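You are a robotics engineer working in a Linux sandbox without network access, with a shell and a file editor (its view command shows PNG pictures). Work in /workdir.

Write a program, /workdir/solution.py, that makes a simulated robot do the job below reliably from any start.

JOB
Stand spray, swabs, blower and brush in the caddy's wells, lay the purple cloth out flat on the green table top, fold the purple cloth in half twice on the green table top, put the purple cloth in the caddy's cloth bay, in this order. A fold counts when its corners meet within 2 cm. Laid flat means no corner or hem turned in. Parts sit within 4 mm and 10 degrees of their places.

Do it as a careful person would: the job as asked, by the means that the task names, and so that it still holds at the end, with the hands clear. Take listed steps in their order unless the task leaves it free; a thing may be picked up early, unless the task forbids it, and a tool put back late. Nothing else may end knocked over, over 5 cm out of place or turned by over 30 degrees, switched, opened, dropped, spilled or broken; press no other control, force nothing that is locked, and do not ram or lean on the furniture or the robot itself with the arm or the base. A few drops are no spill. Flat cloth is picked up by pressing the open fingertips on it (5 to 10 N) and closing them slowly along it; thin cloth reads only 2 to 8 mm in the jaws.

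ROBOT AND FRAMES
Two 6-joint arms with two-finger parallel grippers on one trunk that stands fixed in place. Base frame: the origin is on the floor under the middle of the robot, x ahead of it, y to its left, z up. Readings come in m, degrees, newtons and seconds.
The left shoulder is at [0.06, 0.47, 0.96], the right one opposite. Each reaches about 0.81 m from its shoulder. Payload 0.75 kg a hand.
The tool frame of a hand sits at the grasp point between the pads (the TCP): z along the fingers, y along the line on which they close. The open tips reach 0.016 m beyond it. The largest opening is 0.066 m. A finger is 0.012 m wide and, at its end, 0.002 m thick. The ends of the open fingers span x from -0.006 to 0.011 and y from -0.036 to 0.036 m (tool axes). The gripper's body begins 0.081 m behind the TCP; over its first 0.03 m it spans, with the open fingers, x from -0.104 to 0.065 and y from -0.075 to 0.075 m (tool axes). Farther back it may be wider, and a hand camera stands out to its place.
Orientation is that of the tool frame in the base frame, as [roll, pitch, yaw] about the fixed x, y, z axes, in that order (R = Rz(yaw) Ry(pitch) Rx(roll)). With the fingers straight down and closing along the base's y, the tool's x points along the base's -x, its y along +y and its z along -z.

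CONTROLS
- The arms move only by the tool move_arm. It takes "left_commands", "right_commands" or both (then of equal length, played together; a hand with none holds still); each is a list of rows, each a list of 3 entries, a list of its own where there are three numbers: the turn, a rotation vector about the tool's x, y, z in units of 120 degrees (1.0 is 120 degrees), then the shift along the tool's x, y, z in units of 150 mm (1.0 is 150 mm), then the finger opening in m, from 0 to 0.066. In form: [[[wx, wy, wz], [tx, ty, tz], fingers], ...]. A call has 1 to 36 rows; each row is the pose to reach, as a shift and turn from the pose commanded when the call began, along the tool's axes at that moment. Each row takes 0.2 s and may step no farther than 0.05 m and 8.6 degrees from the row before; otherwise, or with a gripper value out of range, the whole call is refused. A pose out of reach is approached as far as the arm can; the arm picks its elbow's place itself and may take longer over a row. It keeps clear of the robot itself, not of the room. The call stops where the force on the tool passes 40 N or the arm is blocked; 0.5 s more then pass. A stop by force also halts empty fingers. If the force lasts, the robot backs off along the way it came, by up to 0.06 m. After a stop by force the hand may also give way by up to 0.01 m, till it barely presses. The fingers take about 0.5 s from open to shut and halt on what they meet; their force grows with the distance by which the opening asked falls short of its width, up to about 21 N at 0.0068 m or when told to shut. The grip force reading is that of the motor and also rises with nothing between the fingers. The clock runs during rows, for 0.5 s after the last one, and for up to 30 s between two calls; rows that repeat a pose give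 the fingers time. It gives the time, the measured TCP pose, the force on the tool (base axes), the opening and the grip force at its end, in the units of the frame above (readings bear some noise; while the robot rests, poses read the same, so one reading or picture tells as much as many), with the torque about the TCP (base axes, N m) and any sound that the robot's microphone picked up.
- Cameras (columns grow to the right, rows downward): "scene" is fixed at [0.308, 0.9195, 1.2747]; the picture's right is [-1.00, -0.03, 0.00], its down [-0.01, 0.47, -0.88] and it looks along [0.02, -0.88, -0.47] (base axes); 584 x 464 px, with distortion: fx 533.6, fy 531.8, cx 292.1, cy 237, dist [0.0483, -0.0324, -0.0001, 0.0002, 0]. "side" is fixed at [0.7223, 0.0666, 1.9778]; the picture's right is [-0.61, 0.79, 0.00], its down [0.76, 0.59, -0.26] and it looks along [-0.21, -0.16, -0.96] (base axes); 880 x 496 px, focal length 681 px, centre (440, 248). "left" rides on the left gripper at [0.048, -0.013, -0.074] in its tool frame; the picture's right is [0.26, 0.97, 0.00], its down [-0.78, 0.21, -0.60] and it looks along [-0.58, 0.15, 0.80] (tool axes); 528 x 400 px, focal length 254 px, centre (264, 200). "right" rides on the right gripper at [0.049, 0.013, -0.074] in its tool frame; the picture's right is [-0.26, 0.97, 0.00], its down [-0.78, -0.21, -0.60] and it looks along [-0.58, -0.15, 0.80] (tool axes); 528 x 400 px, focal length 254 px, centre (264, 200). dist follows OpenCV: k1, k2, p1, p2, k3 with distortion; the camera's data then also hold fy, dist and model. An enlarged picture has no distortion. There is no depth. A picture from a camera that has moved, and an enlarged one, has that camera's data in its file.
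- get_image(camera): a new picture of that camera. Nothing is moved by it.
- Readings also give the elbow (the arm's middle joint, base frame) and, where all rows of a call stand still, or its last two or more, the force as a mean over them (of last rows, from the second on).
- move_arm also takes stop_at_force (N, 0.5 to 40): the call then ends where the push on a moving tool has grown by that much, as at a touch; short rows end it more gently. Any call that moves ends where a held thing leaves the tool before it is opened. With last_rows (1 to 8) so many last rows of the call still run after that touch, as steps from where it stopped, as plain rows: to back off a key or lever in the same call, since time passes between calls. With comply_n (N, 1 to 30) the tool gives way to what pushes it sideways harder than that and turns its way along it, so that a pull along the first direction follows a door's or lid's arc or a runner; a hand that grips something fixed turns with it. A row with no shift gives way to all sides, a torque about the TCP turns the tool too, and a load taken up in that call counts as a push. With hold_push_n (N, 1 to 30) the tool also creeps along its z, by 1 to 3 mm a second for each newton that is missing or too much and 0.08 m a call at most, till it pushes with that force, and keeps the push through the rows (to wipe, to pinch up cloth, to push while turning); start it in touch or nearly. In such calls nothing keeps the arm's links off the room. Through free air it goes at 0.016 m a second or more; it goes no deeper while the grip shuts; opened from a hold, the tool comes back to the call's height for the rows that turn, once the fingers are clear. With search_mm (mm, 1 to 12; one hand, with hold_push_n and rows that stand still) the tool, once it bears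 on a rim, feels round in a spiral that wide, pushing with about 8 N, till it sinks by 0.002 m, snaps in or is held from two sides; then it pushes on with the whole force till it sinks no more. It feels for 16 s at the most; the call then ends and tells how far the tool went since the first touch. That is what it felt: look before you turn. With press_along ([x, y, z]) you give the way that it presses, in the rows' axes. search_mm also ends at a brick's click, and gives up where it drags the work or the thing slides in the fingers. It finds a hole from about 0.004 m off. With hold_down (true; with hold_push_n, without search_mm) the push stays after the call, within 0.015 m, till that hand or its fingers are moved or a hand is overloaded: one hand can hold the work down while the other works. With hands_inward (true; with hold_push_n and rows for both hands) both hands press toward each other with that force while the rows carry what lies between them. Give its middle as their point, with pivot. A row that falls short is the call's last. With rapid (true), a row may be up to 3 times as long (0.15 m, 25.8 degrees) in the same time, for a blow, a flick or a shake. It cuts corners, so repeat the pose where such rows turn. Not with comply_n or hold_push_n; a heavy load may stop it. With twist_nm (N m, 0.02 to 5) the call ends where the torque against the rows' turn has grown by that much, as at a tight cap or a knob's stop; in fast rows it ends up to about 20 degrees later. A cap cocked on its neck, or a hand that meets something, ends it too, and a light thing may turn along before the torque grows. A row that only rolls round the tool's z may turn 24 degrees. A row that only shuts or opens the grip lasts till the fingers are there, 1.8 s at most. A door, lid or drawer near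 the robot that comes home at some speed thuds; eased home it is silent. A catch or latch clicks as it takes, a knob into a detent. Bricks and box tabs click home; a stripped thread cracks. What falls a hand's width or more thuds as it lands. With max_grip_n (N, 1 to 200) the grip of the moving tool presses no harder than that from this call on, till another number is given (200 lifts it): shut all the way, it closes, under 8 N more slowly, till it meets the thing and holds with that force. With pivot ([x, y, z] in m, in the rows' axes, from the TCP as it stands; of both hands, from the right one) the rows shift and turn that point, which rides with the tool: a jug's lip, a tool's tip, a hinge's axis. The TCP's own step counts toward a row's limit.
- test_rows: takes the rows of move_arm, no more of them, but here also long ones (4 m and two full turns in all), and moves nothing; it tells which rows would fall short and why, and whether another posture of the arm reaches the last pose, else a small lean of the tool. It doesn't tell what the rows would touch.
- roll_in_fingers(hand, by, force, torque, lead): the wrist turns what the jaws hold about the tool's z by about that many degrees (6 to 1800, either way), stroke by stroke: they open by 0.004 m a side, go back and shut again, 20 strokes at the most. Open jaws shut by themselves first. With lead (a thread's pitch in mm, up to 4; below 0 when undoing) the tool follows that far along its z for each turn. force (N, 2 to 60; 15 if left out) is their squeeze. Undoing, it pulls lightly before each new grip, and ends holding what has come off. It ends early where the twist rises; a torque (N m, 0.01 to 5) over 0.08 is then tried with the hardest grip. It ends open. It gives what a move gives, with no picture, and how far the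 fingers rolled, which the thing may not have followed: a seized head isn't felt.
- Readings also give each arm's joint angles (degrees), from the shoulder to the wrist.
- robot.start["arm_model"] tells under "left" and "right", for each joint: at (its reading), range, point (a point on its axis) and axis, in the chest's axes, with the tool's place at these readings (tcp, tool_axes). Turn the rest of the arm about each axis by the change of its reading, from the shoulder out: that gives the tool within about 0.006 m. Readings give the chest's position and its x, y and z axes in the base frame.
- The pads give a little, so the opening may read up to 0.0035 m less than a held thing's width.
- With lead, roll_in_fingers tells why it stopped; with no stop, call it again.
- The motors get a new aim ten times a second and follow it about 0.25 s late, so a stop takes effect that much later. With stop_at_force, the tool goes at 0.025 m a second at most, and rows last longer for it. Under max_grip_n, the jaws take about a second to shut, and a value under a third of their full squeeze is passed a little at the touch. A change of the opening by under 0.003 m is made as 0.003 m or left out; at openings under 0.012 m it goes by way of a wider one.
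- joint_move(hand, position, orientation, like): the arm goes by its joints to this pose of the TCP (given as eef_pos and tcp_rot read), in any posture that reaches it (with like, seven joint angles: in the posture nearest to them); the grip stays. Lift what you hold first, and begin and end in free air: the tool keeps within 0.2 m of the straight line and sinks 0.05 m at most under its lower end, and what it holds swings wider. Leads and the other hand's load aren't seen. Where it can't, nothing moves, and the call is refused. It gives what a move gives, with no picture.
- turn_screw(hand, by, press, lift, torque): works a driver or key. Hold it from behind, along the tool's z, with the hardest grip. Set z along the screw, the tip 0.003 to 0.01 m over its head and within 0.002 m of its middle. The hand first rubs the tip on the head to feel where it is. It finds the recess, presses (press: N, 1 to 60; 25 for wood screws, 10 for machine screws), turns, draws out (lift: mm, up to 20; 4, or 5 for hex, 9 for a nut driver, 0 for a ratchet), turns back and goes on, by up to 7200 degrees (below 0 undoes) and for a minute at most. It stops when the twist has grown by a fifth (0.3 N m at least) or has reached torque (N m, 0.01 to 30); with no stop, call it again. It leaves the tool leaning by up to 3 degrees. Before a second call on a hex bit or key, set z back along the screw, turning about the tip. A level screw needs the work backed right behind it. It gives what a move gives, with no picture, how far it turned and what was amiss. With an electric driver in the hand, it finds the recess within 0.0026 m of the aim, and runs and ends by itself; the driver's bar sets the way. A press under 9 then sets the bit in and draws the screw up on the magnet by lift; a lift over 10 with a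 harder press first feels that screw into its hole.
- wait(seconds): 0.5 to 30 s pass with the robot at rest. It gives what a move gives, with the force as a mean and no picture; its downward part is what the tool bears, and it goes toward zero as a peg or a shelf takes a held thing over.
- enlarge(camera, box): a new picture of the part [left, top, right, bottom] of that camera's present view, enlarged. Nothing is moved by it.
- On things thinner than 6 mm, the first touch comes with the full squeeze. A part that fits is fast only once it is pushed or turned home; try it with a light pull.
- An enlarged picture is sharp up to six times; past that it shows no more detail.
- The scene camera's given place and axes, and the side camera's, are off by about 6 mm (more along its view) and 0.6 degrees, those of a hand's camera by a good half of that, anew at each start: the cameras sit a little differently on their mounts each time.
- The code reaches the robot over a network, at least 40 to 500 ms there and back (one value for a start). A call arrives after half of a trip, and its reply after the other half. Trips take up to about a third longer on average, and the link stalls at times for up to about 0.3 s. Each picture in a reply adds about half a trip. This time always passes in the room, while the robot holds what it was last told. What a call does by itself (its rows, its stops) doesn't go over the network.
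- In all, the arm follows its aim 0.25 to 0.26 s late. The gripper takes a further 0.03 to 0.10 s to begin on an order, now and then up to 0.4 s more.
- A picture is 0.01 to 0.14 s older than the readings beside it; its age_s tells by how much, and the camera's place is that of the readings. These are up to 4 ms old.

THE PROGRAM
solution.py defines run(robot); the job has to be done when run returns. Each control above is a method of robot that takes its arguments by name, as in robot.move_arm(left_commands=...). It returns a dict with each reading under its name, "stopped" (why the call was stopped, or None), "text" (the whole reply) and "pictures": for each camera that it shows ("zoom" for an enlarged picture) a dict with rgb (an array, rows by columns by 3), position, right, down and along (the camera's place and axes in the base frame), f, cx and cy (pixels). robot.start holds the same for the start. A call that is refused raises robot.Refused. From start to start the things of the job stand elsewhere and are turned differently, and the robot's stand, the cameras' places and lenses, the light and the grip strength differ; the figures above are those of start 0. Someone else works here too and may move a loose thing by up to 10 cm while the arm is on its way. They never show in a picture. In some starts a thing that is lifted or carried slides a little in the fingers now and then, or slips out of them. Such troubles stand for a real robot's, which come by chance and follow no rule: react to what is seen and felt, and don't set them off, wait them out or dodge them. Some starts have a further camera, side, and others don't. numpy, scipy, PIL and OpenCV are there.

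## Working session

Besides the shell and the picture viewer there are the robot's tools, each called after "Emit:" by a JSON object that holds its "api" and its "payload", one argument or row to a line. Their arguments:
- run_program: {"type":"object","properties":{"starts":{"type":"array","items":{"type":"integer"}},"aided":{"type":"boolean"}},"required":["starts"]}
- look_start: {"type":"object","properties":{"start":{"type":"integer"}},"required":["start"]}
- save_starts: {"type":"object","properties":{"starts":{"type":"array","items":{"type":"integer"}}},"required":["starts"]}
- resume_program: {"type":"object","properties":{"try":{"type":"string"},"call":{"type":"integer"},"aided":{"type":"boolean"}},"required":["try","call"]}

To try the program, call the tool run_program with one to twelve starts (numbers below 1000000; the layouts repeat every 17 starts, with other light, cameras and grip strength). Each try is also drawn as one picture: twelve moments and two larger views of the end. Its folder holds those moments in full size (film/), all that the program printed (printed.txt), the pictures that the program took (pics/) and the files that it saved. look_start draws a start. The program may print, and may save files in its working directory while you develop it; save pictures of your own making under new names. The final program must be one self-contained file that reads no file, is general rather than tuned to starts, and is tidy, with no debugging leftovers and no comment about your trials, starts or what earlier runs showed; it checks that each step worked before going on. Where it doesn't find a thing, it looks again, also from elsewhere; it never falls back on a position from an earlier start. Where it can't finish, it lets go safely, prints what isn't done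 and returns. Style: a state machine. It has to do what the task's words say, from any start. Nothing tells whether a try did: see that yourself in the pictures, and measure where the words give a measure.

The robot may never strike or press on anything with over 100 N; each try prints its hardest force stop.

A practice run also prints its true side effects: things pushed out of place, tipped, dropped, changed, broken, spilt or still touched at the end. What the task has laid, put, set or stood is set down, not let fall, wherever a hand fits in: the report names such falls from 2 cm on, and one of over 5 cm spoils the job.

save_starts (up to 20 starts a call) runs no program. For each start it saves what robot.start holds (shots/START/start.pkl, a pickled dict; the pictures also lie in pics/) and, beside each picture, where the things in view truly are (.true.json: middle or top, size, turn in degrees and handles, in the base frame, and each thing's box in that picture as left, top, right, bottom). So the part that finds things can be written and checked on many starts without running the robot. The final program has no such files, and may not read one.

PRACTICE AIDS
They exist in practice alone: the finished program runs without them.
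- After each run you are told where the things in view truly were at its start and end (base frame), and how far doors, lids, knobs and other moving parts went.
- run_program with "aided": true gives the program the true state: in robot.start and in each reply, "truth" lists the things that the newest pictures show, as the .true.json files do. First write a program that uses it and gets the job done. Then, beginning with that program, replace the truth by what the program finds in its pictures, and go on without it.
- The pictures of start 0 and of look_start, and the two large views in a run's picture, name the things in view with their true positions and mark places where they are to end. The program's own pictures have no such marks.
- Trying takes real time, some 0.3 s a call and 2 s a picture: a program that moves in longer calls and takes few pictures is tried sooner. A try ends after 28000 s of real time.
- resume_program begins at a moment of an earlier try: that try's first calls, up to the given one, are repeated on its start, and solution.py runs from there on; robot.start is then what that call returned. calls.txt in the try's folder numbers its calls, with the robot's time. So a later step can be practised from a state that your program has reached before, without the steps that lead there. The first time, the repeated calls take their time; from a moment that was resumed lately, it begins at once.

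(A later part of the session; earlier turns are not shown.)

```bash
cd /workdir && ls src exp runs | head -120 && wc -l src/*.py
```

```text
exp:
common.py
e1.py
e10.py
e11.py
e12.py
e13.py
e14.py
e2.py
e3.py
e4.py
e5.py
e5lib.py
e6.py
e7.py
e8.py
e9.py
full.py
i1.py
i2.py
i3.py
i4.py
p2.py
p3.py
r.py
s1.py
three.py
two.py

runs:
003_start0
004_start14
004_start3
004_start6
005_start7
005_start8
006_start7
006_start8
007_start3
008_start3
009_start3
010_start3
011_start3
012_start3
013_start3
014_start3
015_start3
016_start3
017_start3
018_start3
019_start3
020_start3
021_start3
022_start3
023_start12
023_start4
023_start8
024_start12
024_start2
024_start8
025_start0
025_start2
025_start4
025_start8
026_start5
026_start8
027_start3
028_start3
029_start3
030_start3
031_start4
032_start3
033_start3
034_start3
035_start3
036_start3
037_start3
038_start3
039_start3
040_start3
041_start3
042_start3
043_start3
044_start4
045_start3
046_start4
047_start3
048_start3
049_start0
049_start1
049_start11
049_start12
049_start14
049_start2
049_start3
049_start4
049_start6
049_start7
049_start8
049_start9

src:
a_core.py
b_caddy.py
b_things.py
c_survey.py
d_stock.py
dev.py
e_clothsight.py
f_cloth.py
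g_spread.py
h_fold.py
z_job.py
   426 src/a_core.py
   226 src/b_caddy.py
   272 src/b_things.py
   185 src/c_survey.py
   359 src/d_stock.py
   128 src/dev.py
   242 src/e_clothsight.py
   274 src/f_cloth.py
   209 src/g_spread.py
   154 src/h_fold.py
   154 src/z_job.py
  2629 total
```

```bash
cd /workdir && cat src/a_core.py
```

```text
import collections
import copy
import functools
import itertools

import cv2
import numpy as np
from scipy import ndimage
from scipy.optimize import least_squares, minimize
from scipy.spatial.transform import Rotation

UP = np.array([0.0, 0.0, 1.0])
FINGERS_DOWN = np.diag([-1.0, 1.0, -1.0])
OPEN = 0.066
TIP = np.array([0.003, 0.0, 0.016])     # midway between the fingertips, tool frame
HANDS = ("left", "right")


class Trouble(Exception):
    """A step did not work."""


class GiveUp(Exception):
    """The job cannot be finished."""


# ------------------------------------------------------------------ geometry

def unit(v):
    v = np.asarray(v, float)
    return v / max(np.linalg.norm(v), 1e-12)


def norm(v):
    return float(np.linalg.norm(v))


def at(xy, z):
    return np.array([xy[0], xy[1], z], float)


def heading(v):
    return float(np.degrees(np.arctan2(v[1], v[0])))


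def direction(degrees):
    return np.array([np.cos(np.radians(degrees)), np.sin(np.radians(degrees))])


def wrap(degrees, period=360.0):
    return (degrees + period / 2) % period - period / 2


def turn(rotvec):
    return cv2.Rodrigues(np.asarray(rotvec, float).reshape(3))[0]


def rotvec_of(matrix):
    return Rotation.from_matrix(matrix).as_rotvec()


def swing(a, b):
    """The least turn that takes direction a to direction b."""
    return turn(unit(np.cross(a, b)) * np.arccos(np.clip(unit(a) @ unit(b), -1, 1)))


def spin(degrees):
    return turn(UP * np.radians(degrees))


def hand_axes(yaw, lean=0.0, toward=None):
    """Fingers down, the camera facing `yaw`; then the fingers lean by `lean` toward a heading."""
    way = direction(yaw if toward is None else toward)
    return turn(np.radians(lean) * np.array([way[1], -way[0], 0.0])) @ spin(yaw) @ FINGERS_DOWN


def lean_and_yaw(axes):
    """Splits a hand's orientation into its lean (a level rotation vector) and its yaw."""
    lean = unit(np.cross(-UP, axes[:, 2])) * np.arccos(np.clip(-axes[2, 2], -1, 1))
    return lean, heading((turn(-lean) @ axes @ FINGERS_DOWN)[:, 0])


def steeper(axes, most):
    """The axes, leaning by no more than so many degrees."""
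    lean, yaw = lean_and_yaw(axes)
    return turn(unit(lean) * min(norm(lean), np.radians(most))) @ hand_axes(yaw)


class Pose:
    def __init__(self, p, R):
        self.p, self.R = np.array(p, float), np.array(R, float)

    def __matmul__(self, other):
        return Pose(self.p + self.R @ other.p, self.R @ other.R)

    def inverse(self):
        return Pose(-self.R.T @ self.p, self.R.T)

    def point(self, local):
        return self.p + np.asarray(local) @ self.R.T

    def local(self, point):
        return (np.asarray(point) - self.p) @ self.R

    def shifted(self, by):
        return Pose(self.p + by, self.R)

    @property
    def tip(self):
        return self.point(TIP)


def tip_pose(tip, axes):
    return Pose(np.asarray(tip) - axes @ TIP, axes)


class View:
    """A picture with the pose of the camera that took it."""

    def __init__(self, picture):
        self.rgb = np.asarray(picture["rgb"])
        u, _, v = np.linalg.svd(np.array([picture[k] for k in ("right", "down", "along")], float).T)
        self.pose = Pose(picture["position"], u @ v)
        self.f = float(picture["f"])
        self.centre = np.array([picture["cx"], picture["cy"]]) - 0.5
        self.hidden = np.zeros(self.rgb.shape[:2], bool)
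        self.paints = None

    def placed(self, pose):
        other = copy.copy(self)
        other.pose = pose
        return other

    def nudged(self, x):
        return self.placed(Pose(self.pose.p + x[:3], turn(x[3:6]) @ self.pose.R))

    def project(self, points):
        d = self.pose.local(points)
        return self.centre + self.f * d[..., :2] / np.maximum(d[..., 2:], 1e-3)

    def rays(self, pixels):
        d = (np.asarray(pixels, float) - self.centre) / self.f
        return np.concatenate([d, np.ones(d.shape[:-1] + (1,))], -1) @ self.pose.R.T

    def on_plane(self, pixels, z):
        d = self.rays(pixels)
        return self.pose.p + d * (z - self.pose.p[2]) / np.minimum(d[..., 2:], -1e-3)

    def sample(self, image, points, outside=0.0):
        q = np.clip(self.project(points), -1e4, 1e4).astype(np.float32)
        return cv2.remap(np.asarray(image, np.float32), q[..., 0], q[..., 1], cv2.INTER_LINEAR,
                         borderValue=outside)


def shares(rgb, blur=0.8):
    """The red, green and blue share of every pixel, and its brightness."""
    f = cv2.GaussianBlur(rgb.astype(np.float32), (0, 0), blur)
    total = f.sum(2) + 9
    return (f[..., 0] + 3) / total, (f[..., 1] + 3) / total, (f[..., 2] + 3) / total, f.max(2)


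def is_green(rgb):
    r, g, b, _ = shares(rgb)
    return (g - r > 0.035) & (g - b > 0.015)


def is_yellow(rgb):
    r, g, b, _ = shares(rgb)
    return (r - b > 0.16) & (g > 0.6 * r) & (r > g) & (g - b > 0.1)


class Probes:
    """Short lines in a picture, across the points of a model's outline."""

    def __init__(self, view, points, tangents, inward, reach):
        self.q = view.project(points)
        self.t = view.project(points + 1e-4 * tangents) - self.q
        self.t /= np.maximum(np.linalg.norm(self.t, axis=1, keepdims=True), 1e-9)
        n = np.c_[-self.t[:, 1], self.t[:, 0]]
        self.normals = n * np.sign(((view.project(points + 1e-4 * inward) - self.q) * n).sum(1))[:, None]
        self.s = np.arange(-reach - 2, reach + 2.01, 0.5)
        self.free = self.read(np.float32(view.hidden), 0, 1).max(1) == 0

    def read(self, image, aside=0, outside=0, way=cv2.INTER_LINEAR):
        where = (self.q + aside * self.t)[:, None] + self.s[:, None] * self.normals[:, None]
        where = np.clip(where, -1e4, 1e4).astype(np.float32)
        return cv2.remap(image, where[..., 0], where[..., 1], way, borderValue=outside)

    def slope(self, image):
        """How the image rises inward along each line, per pixel."""
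        profile = sum(self.read(image, aside) for aside in (-1, 0, 1)) / 3
        return 2 * ndimage.gaussian_filter1d(profile, 1.4, axis=1, order=1)

    def edges(self, strength, least, weight=1.0):
        """Which lines have a peak of strength, and the pixels of these peaks."""
        k, i = np.arange(len(self.q)), np.clip(3 + (strength * weight)[:, 3:-3].argmax(1), 4, len(self.s) - 5)
        a, b, c = strength[k, i - 1], strength[k, i], strength[k, i + 1]
        offset = self.s[i] + 0.5 * np.clip(0.5 * (a - c) / np.minimum(a - 2 * b + c, -1e-6), -1, 1)
        return self.free & (b > least) & (b >= a) & (b >= c), self.q + offset[:, None] * self.normals


# ------------------------------------------------------------------ the arms

class Arm:
    """Kinematics of one arm, with the errors of its joints and of its camera's mount."""

    LENGTH, HAND = 0.601, 0.2
    # one sigma of: six joint offsets, the give of four joints under weight, camera shift and turn
    SPREAD = np.r_[[0.025] * 6, 0.003, 0.005, 0.012, 0.012, [0.004] * 3, [0.006] * 3]

    def __init__(self, name, start):
        model = start["arm_model"][name]
        self.name = name
        self.moving = [i for i, (low, high) in enumerate(model["range"]) if high > low]
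        chest = Pose(start["chest position"], np.eye(3))
        self.axes = np.array([unit(model["axis"][i]) for i in self.moving])
        self.points = chest.point([model["point"][i] for i in self.moving])
        self.rest = np.radians(model["at"])[self.moving]
        self.limits = np.radians(model["range"])[self.moving]
        u, _, v = np.linalg.svd(np.array(model["tool_axes"]).T)
        self.tool = Pose(chest.point(model["tcp"]), u @ v)
        self.shoulder = self.points[1]
        self.errors = np.zeros(len(self.SPREAD))
        self.note(start)
        self.aim = self.read
        self.opening = OPEN
        self.mount = self.read.inverse() @ View(start["pictures"][name]).pose

    def note(self, reply):
        self.q = np.radians(reply[self.name + "_joint angles"])[self.moving]
        self.read = Pose(reply[self.name + "_eef_pos"],
                         Rotation.from_euler("xyz", reply[self.name + "_tcp_rot"], degrees=True).as_matrix())
        self.width = reply[self.name + "_gripper_width"]
        self.squeeze = reply[self.name + "_finger_force"]
        self.force = np.array(reply[self.name + "_ft_force"])

    def chain(self, q):
        """The joints' axes and points and the tool's pose at these angles."""
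        R, t, axes, points = np.eye(3), np.zeros(3), [], []
        for axis, point, angle in zip(self.axes, self.points, q - self.rest):
            axes.append(R @ axis)
            points.append(R @ point + t)
            step = turn(axis * angle)
            t, R = t + R @ (point - step @ point), R @ step
        return np.array(axes), np.array(points), Pose(t, R) @ self.tool

    def weight_torques(self, q):
        axes, points, tool = self.chain(q)
        masses = [(0.8, (points[1] + points[2]) / 2, 1), (0.7, (points[2] + points[4]) / 2, 2),
                  (0.8, tool.point([0, 0, -0.12]), 4)]
        return np.array([sum(-9.81 * m * ((c[1] - p[1]) * a[0] - (c[0] - p[0]) * a[1])
                             for m, c, last in masses if j <= last)
                         for j, (a, p) in enumerate(zip(axes, points)) if 1 <= j <= 4])

    def joint_errors(self, q, errors):
        return errors[:6] + np.r_[0, errors[6:10] * self.weight_torques(q), 0]

    def correction(self, q, errors=None):
        """The motion that takes the tool from where it is read to where it is."""
        errors = self.errors if errors is None else errors
        return self.chain(q + self.joint_errors(q, errors))[2] @ self.chain(q)[2].inverse()

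    def camera(self, q, read_camera, errors=None):
        errors = self.errors if errors is None else errors
        return self.correction(q, errors) @ read_camera @ Pose(errors[10:13], turn(errors[13:16]))

    @property
    def pose(self):
        return self.correction(self.q) @ self.read

    def bearing(self, point):
        return heading(np.asarray(point)[:2] - self.shoulder[:2])

    def solve(self, pose, seed=None):
        """The joint readings at which the tool truly has this pose, or None."""
        if seed is None:
            q = self.rest.copy()
            q[0] += np.radians(wrap(self.bearing(pose.p) - self.bearing(self.tool.p))) * self.axes[0, 2]
            yaw = wrap(lean_and_yaw(pose.R)[1] - self.bearing(pose.p))
            q[5] = np.radians(yaw) * np.sign(self.axes[5, 2])
        else:
            q = seed + self.joint_errors(seed, self.errors)
        for _ in range(40):
            axes, points, tool = self.chain(q)
            miss = np.r_[pose.p - tool.p, 0.2 * rotvec_of(pose.R @ tool.R.T)]
            if norm(miss) < 2e-5:
                return q - self.joint_errors(q, self.errors)
            jacobian = np.c_[np.cross(axes, tool.p - points), 0.2 * axes].T
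            step = np.linalg.solve(jacobian.T @ jacobian + 2e-5 * np.eye(6), jacobian.T @ miss)
            q = q + step * min(1.0, 0.4 / norm(step))
        return None

    def spans(self, pose):
        return norm(pose.point([0, 0, -self.HAND]) - self.shoulder) <= self.LENGTH

    def reaches(self, pose, margin):
        q = self.solve(pose) if self.spans(pose) else None
        slack = np.radians(margin)
        return q is not None and bool(np.all((q > self.limits[:, 0] + slack) & (q < self.limits[:, 1] - slack)))

    def between(self, a, b, share):
        """The pose part of the way from a to b; the wrist never turns through its stops."""
        (lean_a, yaw_a), (lean_b, yaw_b) = lean_and_yaw(a.R), lean_and_yaw(b.R)
        yaw_a = self.bearing(a.p) + wrap(yaw_a - self.bearing(a.p))
        yaw_b = self.bearing(b.p) + wrap(yaw_b - self.bearing(b.p))
        R = turn(lean_a + share * (lean_b - lean_a)) @ spin(yaw_a + share * (yaw_b - yaw_a)) @ FINGERS_DOWN
        return self.drawn_in(tip_pose(a.tip + share * (b.tip - a.tip), R))

    def drawn_in(self, pose):
        """The pose, or the nearest one at the same height that the arm is long enough for."""
        wrist = pose.point([0, 0, -self.HAND]) - self.shoulder
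        spare = np.sqrt(max(self.LENGTH ** 2 - wrist[2] ** 2, 0.01)) - norm(wrist[:2])
        return pose.shifted(at(min(spare, 0) * unit(wrist[:2]), 0))

    def steps_needed(self, a, b, step, degrees):
        marks = [self.between(a, b, s).R for s in np.linspace(0, 1, 5)]
        angle = 4 * max(np.degrees(norm(rotvec_of(m.T @ n))) for m, n in zip(marks, marks[1:]))
        return int(np.ceil(max(norm(b.p - a.p) / step, angle / degrees, 1e-6)))


class Rig:
    """Moves the hands and takes pictures, in true coordinates."""

    def __init__(self, robot):
        self.robot, self.start = robot, robot.start
        self.arms = {name: Arm(name, robot.start) for name in HANDS}
        self.reply = robot.start

    def note(self, reply):
        self.reply = reply
        for arm in self.arms.values():
            arm.note(reply)
        return reply

    def send(self, rows, **options):
        """One call. rows: for each hand a list of (pose as read, finger opening). Returns why it stopped, if it did."""
        commands = {}
        for name, line in rows.items():
            aim = self.arms[name].aim
            commands[name + "_commands"] = [
                [(np.degrees(rotvec_of(aim.R.T @ pose.R)) / 120).tolist(), (aim.local(pose.p) / 0.15).tolist(),
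                 float(np.clip(opening, 0, OPEN))] for pose, opening in line]
        try:
            reply = self.note(self.robot.move_arm(**commands, **options))
        except self.robot.Refused as refusal:
            raise Trouble(f"a move was refused ({refusal})")
        stopped = reply["stopped"]
        for name, line in rows.items():
            arm = self.arms[name]
            arm.aim, arm.opening = line[-1]
            if not stopped and "hold_push_n" not in options and norm(arm.read.p - arm.aim.p) > 0.045:
                stopped = f"the {name} hand fell short"
                DEV.show("   !! short", reply["text"][-300:])  # DEV
        for name in rows if stopped else ():
            self.arms[name].aim = self.arms[name].read
        return stopped

    def follow(self, paths, step=0.04, openings=None, rest=0, **options):
        """Takes the hands through their waypoints together. Returns why it stopped, if it did."""
        pace = 3 if options.get("rapid") else 1
        here = {name: self.aimed(name) for name in paths}
        seeds = {name: self.arms[name].q for name in paths}
        marks = [{name: self.arms[name].aim for name in paths}]
        for leg in zip(*paths.values()):
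            goals = dict(zip(paths, leg))
            count = max(self.arms[n].steps_needed(here[n], goals[n], step, 7.5 * pace) for n in paths)
            for i in range(1, count + 1):
                for name in paths:
                    arm = self.arms[name]
                    seeds[name] = arm.solve(arm.between(here[name], goals[name], i / count), seeds[name])
                    if seeds[name] is None or abs(seeds[name][5]) > arm.limits[5, 1]:
                        raise Trouble(f"the {name} hand's way leads out of its reach")
                poses = {name: self.arms[name].chain(seeds[name])[2] for name in paths}
                marks += self.short_steps(marks[-1], poses, pace)
            here = goals
        marks = marks[1:] + marks[-1:] * rest
        for first in range(0, len(marks), 36):
            stopped = self.send({name: [(mark[name], (openings or {}).get(name, self.arms[name].opening))
                                        for mark in marks[first:first + 36]] for name in paths}, **options)
            if stopped:
                return stopped
        return None

    @staticmethod
    def short_steps(a, b, pace):
        """Rows from the poses a to the poses b, none longer than a row may be."""
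        turns = {name: rotvec_of(b[name].R @ a[name].R.T) for name in a}
        count = 1 + int(max(max(norm(b[n].p - a[n].p) / 0.049, norm(turns[n]) / 0.148) for n in a) / pace)
        return [{name: Pose(a[name].p + share * (b[name].p - a[name].p), turn(share * turns[name]) @ a[name].R)
                 for name in a} for share in np.arange(1, count + 1) / count]

    def aimed(self, name):
        arm = self.arms[name]
        return arm.correction(arm.q) @ arm.aim

    def go(self, name, *poses, opening=None, **options):
        return self.follow({name: poses}, openings=None if opening is None else {name: opening}, **options)

    def settle(self, name, pose, within=0.002, tries=3):
        """Corrects the hand until it rests at the pose."""
        arm = self.arms[name]
        for _ in range(tries):
            if norm(arm.pose.tip - pose.tip) < within and norm(rotvec_of(arm.pose.R.T @ pose.R)) < 0.012:
                break
            arm.aim = arm.read
            self.go(name, pose)

    def set_fingers(self, openings, rows=1, **options):
        """Moves only the fingers, evenly over so many rows."""
        lines = {}
        for name, opening in openings.items():
            arm = self.arms[name]
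            lines[name] = [(arm.aim, w) for w in np.linspace(arm.opening, opening, rows + 1)[1:]]
        return self.send(lines, **options)

    def look(self, camera, box=None):
        if box is None:
            view = View(self.robot.get_image(camera=camera)["pictures"][camera])
        else:
            view = View(self.robot.enlarge(camera=camera, box=[int(v) for v in box])["pictures"]["zoom"])
        if camera in self.arms:
            arm = self.arms[camera]
            view.arm, view.q, view.read, view.width = arm, arm.q, view.pose, arm.width
            view.pose = arm.camera(arm.q, view.read)
            view.hand = view.pose @ (arm.mount @ Pose(arm.errors[10:13], turn(arm.errors[13:16]))).inverse()
        return view
```

```bash
cd /workdir && cat src/d_stock.py
```

```text
# ------------------------------------------------------------------ standing the things in their wells

class Stocker:
    """Finds the four things, picks them up and seats them."""

    GRIP_Z, BACK_OFF = 0.046, 0.1
    SLANTS = ((15, 0.34), (25, 0.36), (0, 0.34), (35, 0.42), (-15, 0.34))
    PAD = np.array([0.002, 0.0, 0.0])

    def __init__(self, site):
        self.site, self.rig, self.arms, self.things = site, site.rig, site.arms, site.things
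        self.seated = []
        self.hand = self.held = None    # the hand that holds a thing, and the thing in that hand's frame
        self.looks = 0                  # how many pictures agree on how it is held

    # ---- looking

    def glance(self, target, asides=(0,)):
        """A slanting picture of a place on the table, by a hand that can get one; else None."""
        target = at(target, TABLE_Z + 0.03)
        for hand in [self.hand] if self.hand else HANDS if target[1] > -0.15 else HANDS[::-1]:
            for aside, (lean, distance) in itertools.product(asides, self.SLANTS):
                pose = self.site.viewpoint(hand, target, self.arms[hand].bearing(target) + aside, lean, distance)
                if pose.p[0] > 0.15 and self.site.allows(hand, pose):
                    self.site.use(hand)
                    self.site.travel(hand, pose, opening=None if self.hand else OPEN)
                    self.site.views.append(self.site.look(hand))
                    return self.site.views[-1]
        return None

    def notice(self, view):
        """Takes note of the loose things that stand in a picture. Returns their names."""
        names = []
        for name in SHAPES:
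            if name not in self.seated:
                known = self.things.get(name)
                thing = Evidence(name, [view]).standing(self.site.table, known and known.foot)
                if thing and (known is None or known.tilt < 1):
                    self.things[name] = thing
                    names.append(name)
        DEV.view("notice", view, caddy=self.site.caddy.place); DEV.things(self.site, names)  # DEV
        return names

    def lookouts(self):
        """Places to look at: first along the near edge, where most can be seen, then all over the table."""
        low, high = self.site.table.low, self.site.table.high
        ys = np.arange(high[1] - 0.1, low[1], -0.17)
        return ([(low[0] + 0.1, y) for y in ys[:4]] + [(low[0] + 0.28, y) for y in ys]
                + [(low[0] + 0.1, y) for y in ys[4:]] + [(low[0] + 0.04, y - 0.08) for y in ys[:4]])

    def take_stock(self):
        for place in self.lookouts():
            view = self.glance(place)
            if view:
                self.notice(view)
            if len(self.things) == len(SHAPES):
                return

    def seek(self, name, near=None):
        """Looks for a thing until it is found, standing or lying."""
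        places = self.lookouts()
        if near is not None:
            places = [near[:2]] + sorted(places, key=lambda place: norm(near[:2] - place))
        self.things.pop(name, None)
        for place in places:
            view = self.glance(place)
            if view is None:
                continue
            self.notice(view)
            guesses = list(filter(None, (self.things.pop(name, None), Evidence(name, [view]).lying(self.site.table))))
            if guesses:
                # from one side alone, a standing thing can look like a lying one
                view = self.glance(guesses[0].along(0.04), (60, -60, 40, -40, 20, -20, 0)) or view
                found = list(filter(None, map(Evidence(name, [view]).again, guesses)))
                DEV.view("seek", view, caddy=self.site.caddy.place); DEV.show("   seek", [(round(t.fit, 2), round(t.tilt)) for t in guesses], [(round(t.fit, 2), round(t.tilt)) for t in found])  # DEV
                if found:
                    self.things[name] = max(found, key=lambda thing: thing.fit + 0.15 * (thing.tilt < 1))
                    return self.things[name]
        raise Trouble(f"the {name} was not found")

    def feel_and_see(self):
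        """Looks at the held thing. Returns it as it is now, and the picture."""
        if self.arms[self.hand].width < 0.003:
            raise Trouble(f"the {self.held.name} is not in the hand")
        view = self.site.look(self.hand)
        hidden, view.hidden = view.hidden, np.zeros_like(view.hidden)
        found = Evidence(self.held.name, [view]).held(view.hand, self.held.moved(view.hand))
        if found.fit > 0.5 * Thing.SURE:
            now, ends = found.moved(view.hand.inverse()), np.array([0.0, 0.08])
            slid = np.linalg.norm(now.along(ends) - self.held.along(ends), axis=1).max() > 0.004
            self.looks = 1 if slid else self.looks + 1
            self.held = self.held.blended(now, 1 / min(self.looks, 4))
        thing = self.held.moved(view.hand)
        DEV.view("held", view, caddy=self.site.caddy.place, thing=(found.name, found.foot, found.axis))  # DEV
        DEV.show("   held", round(found.fit, 2), self.looks, (self.held.along(self.GRIP_Z) * 1e3).round(1), self.held.axis.round(3), view.width)  # DEV
        view.hidden = hidden | ndimage.binary_dilation(thing.mask(view), iterations=2)
        return thing, view

    def follow_caddy(self, view, guess=None):
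        """Notes how the caddy has shifted, and the seated things with it. Returns whether it was seen."""
        view = copy.copy(view)
        for name in self.things:
            view.hidden = view.hidden | ndimage.binary_dilation(self.things[name].mask(view), iterations=3)
        caddy = (guess or self.site.caddy).refit(view, [name for name in SHAPES if name not in self.seated])
        if caddy:
            self.site.caddy = caddy
            for name in self.seated:
                self.things[name] = Thing(name, caddy.well(name, Caddy.FLOOR_Z))
        return caddy is not None

    def find_caddy_again(self):
        was = self.site.caddy.pose.p
        for offset in ((0, 0.03), (-0.06, -0.06), (0, 0.12), (0.06, -0.1)):
            view = self.glance(was[:2] + offset)
            caddy = view and Caddy.search([view])
            if caddy and self.follow_caddy(view, caddy) and self.follow_caddy(view):
                DEV.show("   caddy again", self.site.caddy.place)  # DEV
                return
        raise Trouble("the caddy is not to be seen")

    # ---- planning

    def room(self, pose, opening, but=None):
        skin = pose.point(hand_skin(opening))
        return min(self.site.room(skin, but), skin[:, 2].min() - TABLE_Z + 0.005)

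    def backed_off(self, pose, by=BACK_OFF):
        return pose.shifted(-by * pose.R[:, 2])

    def within_reach(self, hand, pose):
        return self.site.allows(hand, pose.shifted(-0.008 * UP), pose.shifted(0.07 * UP), self.backed_off(pose))

    def upright_at(self, hand, held, foot):
        """The best pose in which the hand has the held thing upright at `foot`, or None."""
        opening, bearing, options = 2 * held.shape.r.max() + 0.01, self.arms[hand].bearing(foot), []
        for yaw in np.arange(-165, 166, 15):
            R = spin(bearing + yaw) @ swing(FINGERS_DOWN @ held.axis, UP) @ FINGERS_DOWN
            pose = Pose(foot - R @ held.foot, R)
            room = min(self.room(self.backed_off(pose, by).shifted(0.004 * UP), opening, held.name)
                       for by in (0, 0.03, 0.06))
            if room > 0.003:
                options.append(((yaw / 45) ** 2 + (max(0.014 - room, 0) / 0.004) ** 2, pose))
        options.sort(key=lambda option: option[0])
        return next((pose for _, pose in options if self.within_reach(hand, pose)), None)

    def grasps(self, hand, thing):
        """The grasps of a thing that the hand has room and reach for, the best first."""
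        point, options = thing.along(self.GRIP_Z), []
        bearing = self.arms[hand].bearing(point)
        if thing.tilt < 45:
            ways = [(((lean - 10) / 20) ** 2 + (yaw / 60) ** 2, hand_axes(bearing + yaw, lean))
                    for lean in (0, 10, 20, 30, 38) for yaw in np.arange(-105, 106, 15)]
        else:
            foot = heading(-thing.axis)
            ways = [(((lean - 40) / 6) ** 2 + (wrap(yaw - bearing) / 90) ** 2, hand_axes(yaw, lean, foot))
                    for lean in (46, 40, 34, 28, 15, 0, -15, -30) for yaw in (foot, foot + 180)]
        for cost, R in ways:
            pose = Pose(point - R @ self.PAD, R)
            too_low = TABLE_Z + 0.005 - pose.point(hand_skin(OPEN))[:, 2].min()
            pose = self.backed_off(pose, max(too_low, 0) / -R[2, 2])
            room = min(self.room(self.backed_off(pose, by), OPEN, thing.name) for by in (0, 0.03, 0.06, 0.1))
            if room > 0.006 and too_low < 0.014:
                options.append((cost + (max(0.025 - room, 0) / 0.008) ** 2, pose))
        options.sort(key=lambda option: option[0])
        return (pose for _, pose in options if self.within_reach(hand, pose))

    def free_spots(self, name, near):
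        """Bare places on the table that the left hand reaches with ease, the nearest first."""
        table, ring = self.site.table, np.r_[[[0, 0]], 0.045 * direction(np.arange(0, 360, 30)).T]
        xs, ys = (np.arange(low + 0.06, high - 0.06, 0.025) for low, high in zip(table.low, table.high))
        spots = np.array([(x, y) for x in xs for y in ys
                          if 0.3 < norm(self.arms["left"].shoulder[:2] - (x, y)) < 0.585])
        around = np.concatenate([spots[:, None] + ring, np.full((len(spots), len(ring), 1), TABLE_Z)], 2)
        bare = np.max([view.sample(is_green(view.rgb) & ~view.hidden, around) for view in self.site.views], 0) > 0.5
        rooms = {i: self.site.room(at(spots[i], TABLE_Z + 0.02)[None], name) for i in np.nonzero(bare.all(1))[0]}
        order = sorted(rooms, key=lambda i: norm(spots[i] - near[:2]) + 6 * max(0.1 - rooms[i], 0))
        return [at(spots[i], TABLE_Z) for i in order if rooms[i] > 0.045]

    def fit_to_seat(self, hand, held):
        """The pose in which the thing, held like this, is in its well; None if it cannot be put in so."""
        if hand == "left" and -held.axis[2] > np.cos(np.radians(27)) and abs(held.along(self.GRIP_Z)[0]) < 0.024:
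            return self.upright_at(hand, held, self.site.caddy.well(held.name, Caddy.FLOOR_Z))
        return None

    def fit_to_stand(self, hand, held, near):
        """The pose in which the thing, held like this, stands on a free spot; None if there is none."""
        if -held.axis[2] > np.cos(np.radians(64)):
            spots = [spot for spot in self.free_spots(held.name, near) if norm(spot - self.arms[hand].shoulder) < 0.78]
            return next(filter(None, (self.upright_at(hand, held, spot) for spot in spots[:24:2])), None)
        return None

    def fit_to_lay(self, hand, held, near):
        """The pose in which the thing lies on a free spot, its foot away from the left shoulder; or None."""
        level = swing(FINGERS_DOWN @ held.axis, at(FINGERS_DOWN @ held.axis, 0)) @ FINGERS_DOWN
        for spot in self.free_spots(held.name, near)[:24]:
            R = spin(self.arms["left"].bearing(spot) - heading(-level @ held.axis)) @ level
            pose = Pose(spot + UP * held.shape.radii[6] - R @ held.along(self.GRIP_Z), R)
            if self.site.room(pose.point(held.skin()), held.name) > 0.03 and self.within_reach(hand, pose):
                return pose
        return None

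    def plan_pick(self, thing):
        """A hand and a grasp: to seat the thing at once, else to stand it nearer, else to lay it better."""
        purposes = (self.fit_to_seat,
                    lambda hand, held: self.fit_to_stand(hand, held, thing.foot),
                    lambda hand, held: thing.tilt > 45 and self.fit_to_lay(hand, held, thing.foot))
        for purpose in purposes:
            for hand in HANDS:
                tried = set()
                for grasp in self.grasps(hand, thing):
                    held = thing.moved(grasp.inverse())
                    if round(held.axis[0], 1) not in tried and purpose(hand, held):
                        return hand, grasp
                    tried.add(round(held.axis[0], 1))
        raise Trouble(f"no hand can take the {thing.name}")

    # ---- handling

    def pick(self, hand, name, grasp):
        """Takes a thing with the planned grasp. Returns False if it has meanwhile gone from there."""
        site, arm, thing = self.site, self.arms[hand], self.things[name]
        site.use(hand)
        site.travel(hand, self.backed_off(grasp), opening=OPEN)
        view = site.look(hand)
        self.notice(view)
        found = Evidence(name, [view]).again(thing)
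        if found is None:
            return False
        grasp = grasp.shifted(at(found.along(self.GRIP_Z) - thing.along(self.GRIP_Z), 0))
        if min(self.room(self.backed_off(grasp, by), OPEN, name) for by in (0, 0.03, 0.06)) < 0.002:
            return False
        grip = grasp.local(found.along(self.GRIP_Z))
        arm.aim = arm.read
        site.move(hand, self.backed_off(grasp, 0.085), grasp, step=0.025)
        for corrections_left in (2, 1, 0):
            view = site.look(hand)
            found = Evidence(name, [view]).again(found)
            DEV.view("around", view, caddy=self.site.caddy.place); DEV.show("   around", found and (round(found.fit, 2), (view.hand.local(found.along(self.GRIP_Z)) * 1e3).round(1)))  # DEV
            if found is None:
                site.move(hand, self.backed_off(grasp), step=0.025)
                return False
            miss = found.along(self.GRIP_Z) - view.hand.point(grip)
            if norm(miss) < 0.003 or not corrections_left:
                break
            aim = self.rig.aimed(hand).shifted(miss)
            site.move(hand, self.backed_off(aim, 0.025), aim, step=0.025)
        self.rig.set_fingers({hand: 0.0}, rows=3)
        held = found.moved(arm.pose.inverse())
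        self.hand, self.held, self.looks = hand, Thing(name, held.foot * [1, 0, 1], held.axis * [1, 0, 1]), 1
        del self.things[name]
        self.feel_and_see()
        self.lift(0.025)
        return True

    def lift(self, height):
        """Raises the held thing until all of it is this high over the table, even if it slides meanwhile."""
        for _ in range(3):
            here = self.rig.aimed(self.hand)
            short = TABLE_Z + height - self.arms[self.hand].pose.point(self.held.skin())[:, 2].min()
            if short < 0.008:
                return
            self.site.move(self.hand, self.arms[self.hand].drawn_in(here.shifted(UP * short)), step=0.02)
            self.feel_and_see()

    def carry(self, goal):
        """Brings the hand over a pose, with its load no higher than it has to be."""
        hand, arm = self.hand, self.arms[self.hand]
        skin = np.r_[hand_skin(arm.width), self.held.skin()]

        def raised(pose, height):
            lowest = pose.point(self.held.skin())[:, 2].min()
            return arm.drawn_in(pose.shifted(UP * (TABLE_Z + height - lowest)))

        for height in (0.03, 0.06, 0.09, 0.14):
            ends = raised(self.rig.aimed(hand), height), raised(goal, height)
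            swept = [arm.between(*ends, share).point(skin) for share in np.linspace(0, 1, 25)]
            if min(min(self.site.room(points), points[:, 2].min() - TABLE_Z) for points in swept) > 0.02:
                break
        self.lift(height)
        self.site.move(hand, raised(goal, height), step=0.03)

    def aim_at(self, thing, foot):
        """Brings the held thing upright to `foot`; the last bit is always the same way down, against play."""
        upright = swing(thing.axis, UP) if thing.tilt > 1.5 else np.eye(3)
        here = self.rig.aimed(self.hand)
        pose = Pose(foot - upright @ thing.foot, upright) @ here
        way = [pose.shifted(by) for by in (0.02 * UP + 0.004 * pose.R[:, 1], 0.016 * UP, 0 * UP)]
        if thing.foot[2] < foot[2] + 0.004:
            way.insert(0, here.shifted(0.012 * UP))
        self.site.move(self.hand, *way, step=0.012)

    def press_down(self, depth):
        """Lets the hand sink by so much, or until it bears on something. Returns how far it sank."""
        arm = self.arms[self.hand]
        top = arm.pose.p[2]
        for _ in range(4):
            was = arm.pose.p[2]
            self.rig.send({self.hand: [(arm.aim, 0.0)] * 14}, hold_push_n=3, press_along=(-UP @ arm.aim.R).tolist())
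            if top - arm.pose.p[2] > depth or was - arm.pose.p[2] < 0.006:
                break
        return top - arm.pose.p[2]

    def seat(self):
        """Lowers the held thing into its well, watching both. Returns False if it has to be brought anew."""
        name, unseen, misses, aims = self.held.name, 0, 0, 0
        while misses < 5:
            thing, view = self.feel_and_see()
            unseen = 0 if self.follow_caddy(view) else unseen + 1
            well = self.site.caddy.well(name)
            aim = well + (0, 1.5, -1.5, 3, -3)[misses] * 0.001 * unit(at(well - view.pose.p, 0))
            miss, height = norm((thing.foot - aim)[:2]), thing.foot[2] - well[2]
            DEV.show("   seat", unseen, ((thing.foot - well) * 1e3).round(1), round(thing.tilt, 1), DEV.offset(name))  # DEV
            if unseen > 1 or thing.tilt > 12 or aims > 12:
                self.site.move(self.hand, self.rig.aimed(self.hand).shifted(0.04 * UP), step=0.02)
                if unseen:
                    self.find_caddy_again()
                return False
            if height < 0.009 and thing.tilt < 3 and miss < 0.0008 + 0.00015 * aims:
                sank = self.press_down(height + 0.016)
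                DEV.show("   pressed", round(sank * 1e3, 1), round((height - sank) * 1e3, 1), DEV.offset(name))  # DEV
                if height - sank < -0.011:
                    return True
                misses, aims = misses + 1, 0
                self.site.move(self.hand, self.rig.aimed(self.hand).shifted((0.025 + sank) * UP), step=0.012)
            else:
                self.aim_at(thing, aim + 0.004 * UP)
                aims += 1
        return False

    def set_down(self, goal):
        """Puts the held thing on the table, the hand at about this pose."""
        self.carry(goal)
        standing = abs((goal.R @ self.held.axis)[2]) > 0.8
        foot = goal.point(self.held.foot)
        for _ in range(3 if standing else 0):
            thing, _ = self.feel_and_see()
            if thing.tilt < 3 and thing.foot[2] < TABLE_Z + 0.012:
                break
            self.aim_at(thing, foot + 0.006 * UP)
        self.press_down(0.1)
        self.let_go()

    def let_go(self):
        hand, arm = self.hand, self.arms[self.hand]
        thing = self.held.moved(arm.pose)
        self.rig.set_fingers({hand: 2 * thing.shape.r.max() + 0.012}, rows=3)
        self.hand = self.held = None
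        self.things[thing.name] = thing
        self.site.move(hand, arm.drawn_in(self.backed_off(self.rig.aimed(hand), 0.115)), step=0.025)
        self.rig.set_fingers({hand: OPEN})
        arm.aim = arm.read

    def is_seated(self, name, view):
        """Whether the picture shows the thing upright on the floor of its well."""
        self.follow_caddy(view)
        floor = self.site.caddy.well(name, Caddy.FLOOR_Z)
        thing = Evidence(name, [view]).upright([floor[:2]], floor[2])
        DEV.view("seated", view, caddy=self.site.caddy.place); DEV.show("   seated?", round(thing.fit, 2), ((thing.along(0.06) - floor - 0.06 * UP) * 1e3).round(1), round(thing.tilt, 1), DEV.offset(name))  # DEV
        return thing.fit > 0.75 * Thing.SURE and norm((thing.foot - floor)[:2]) < 0.006
```

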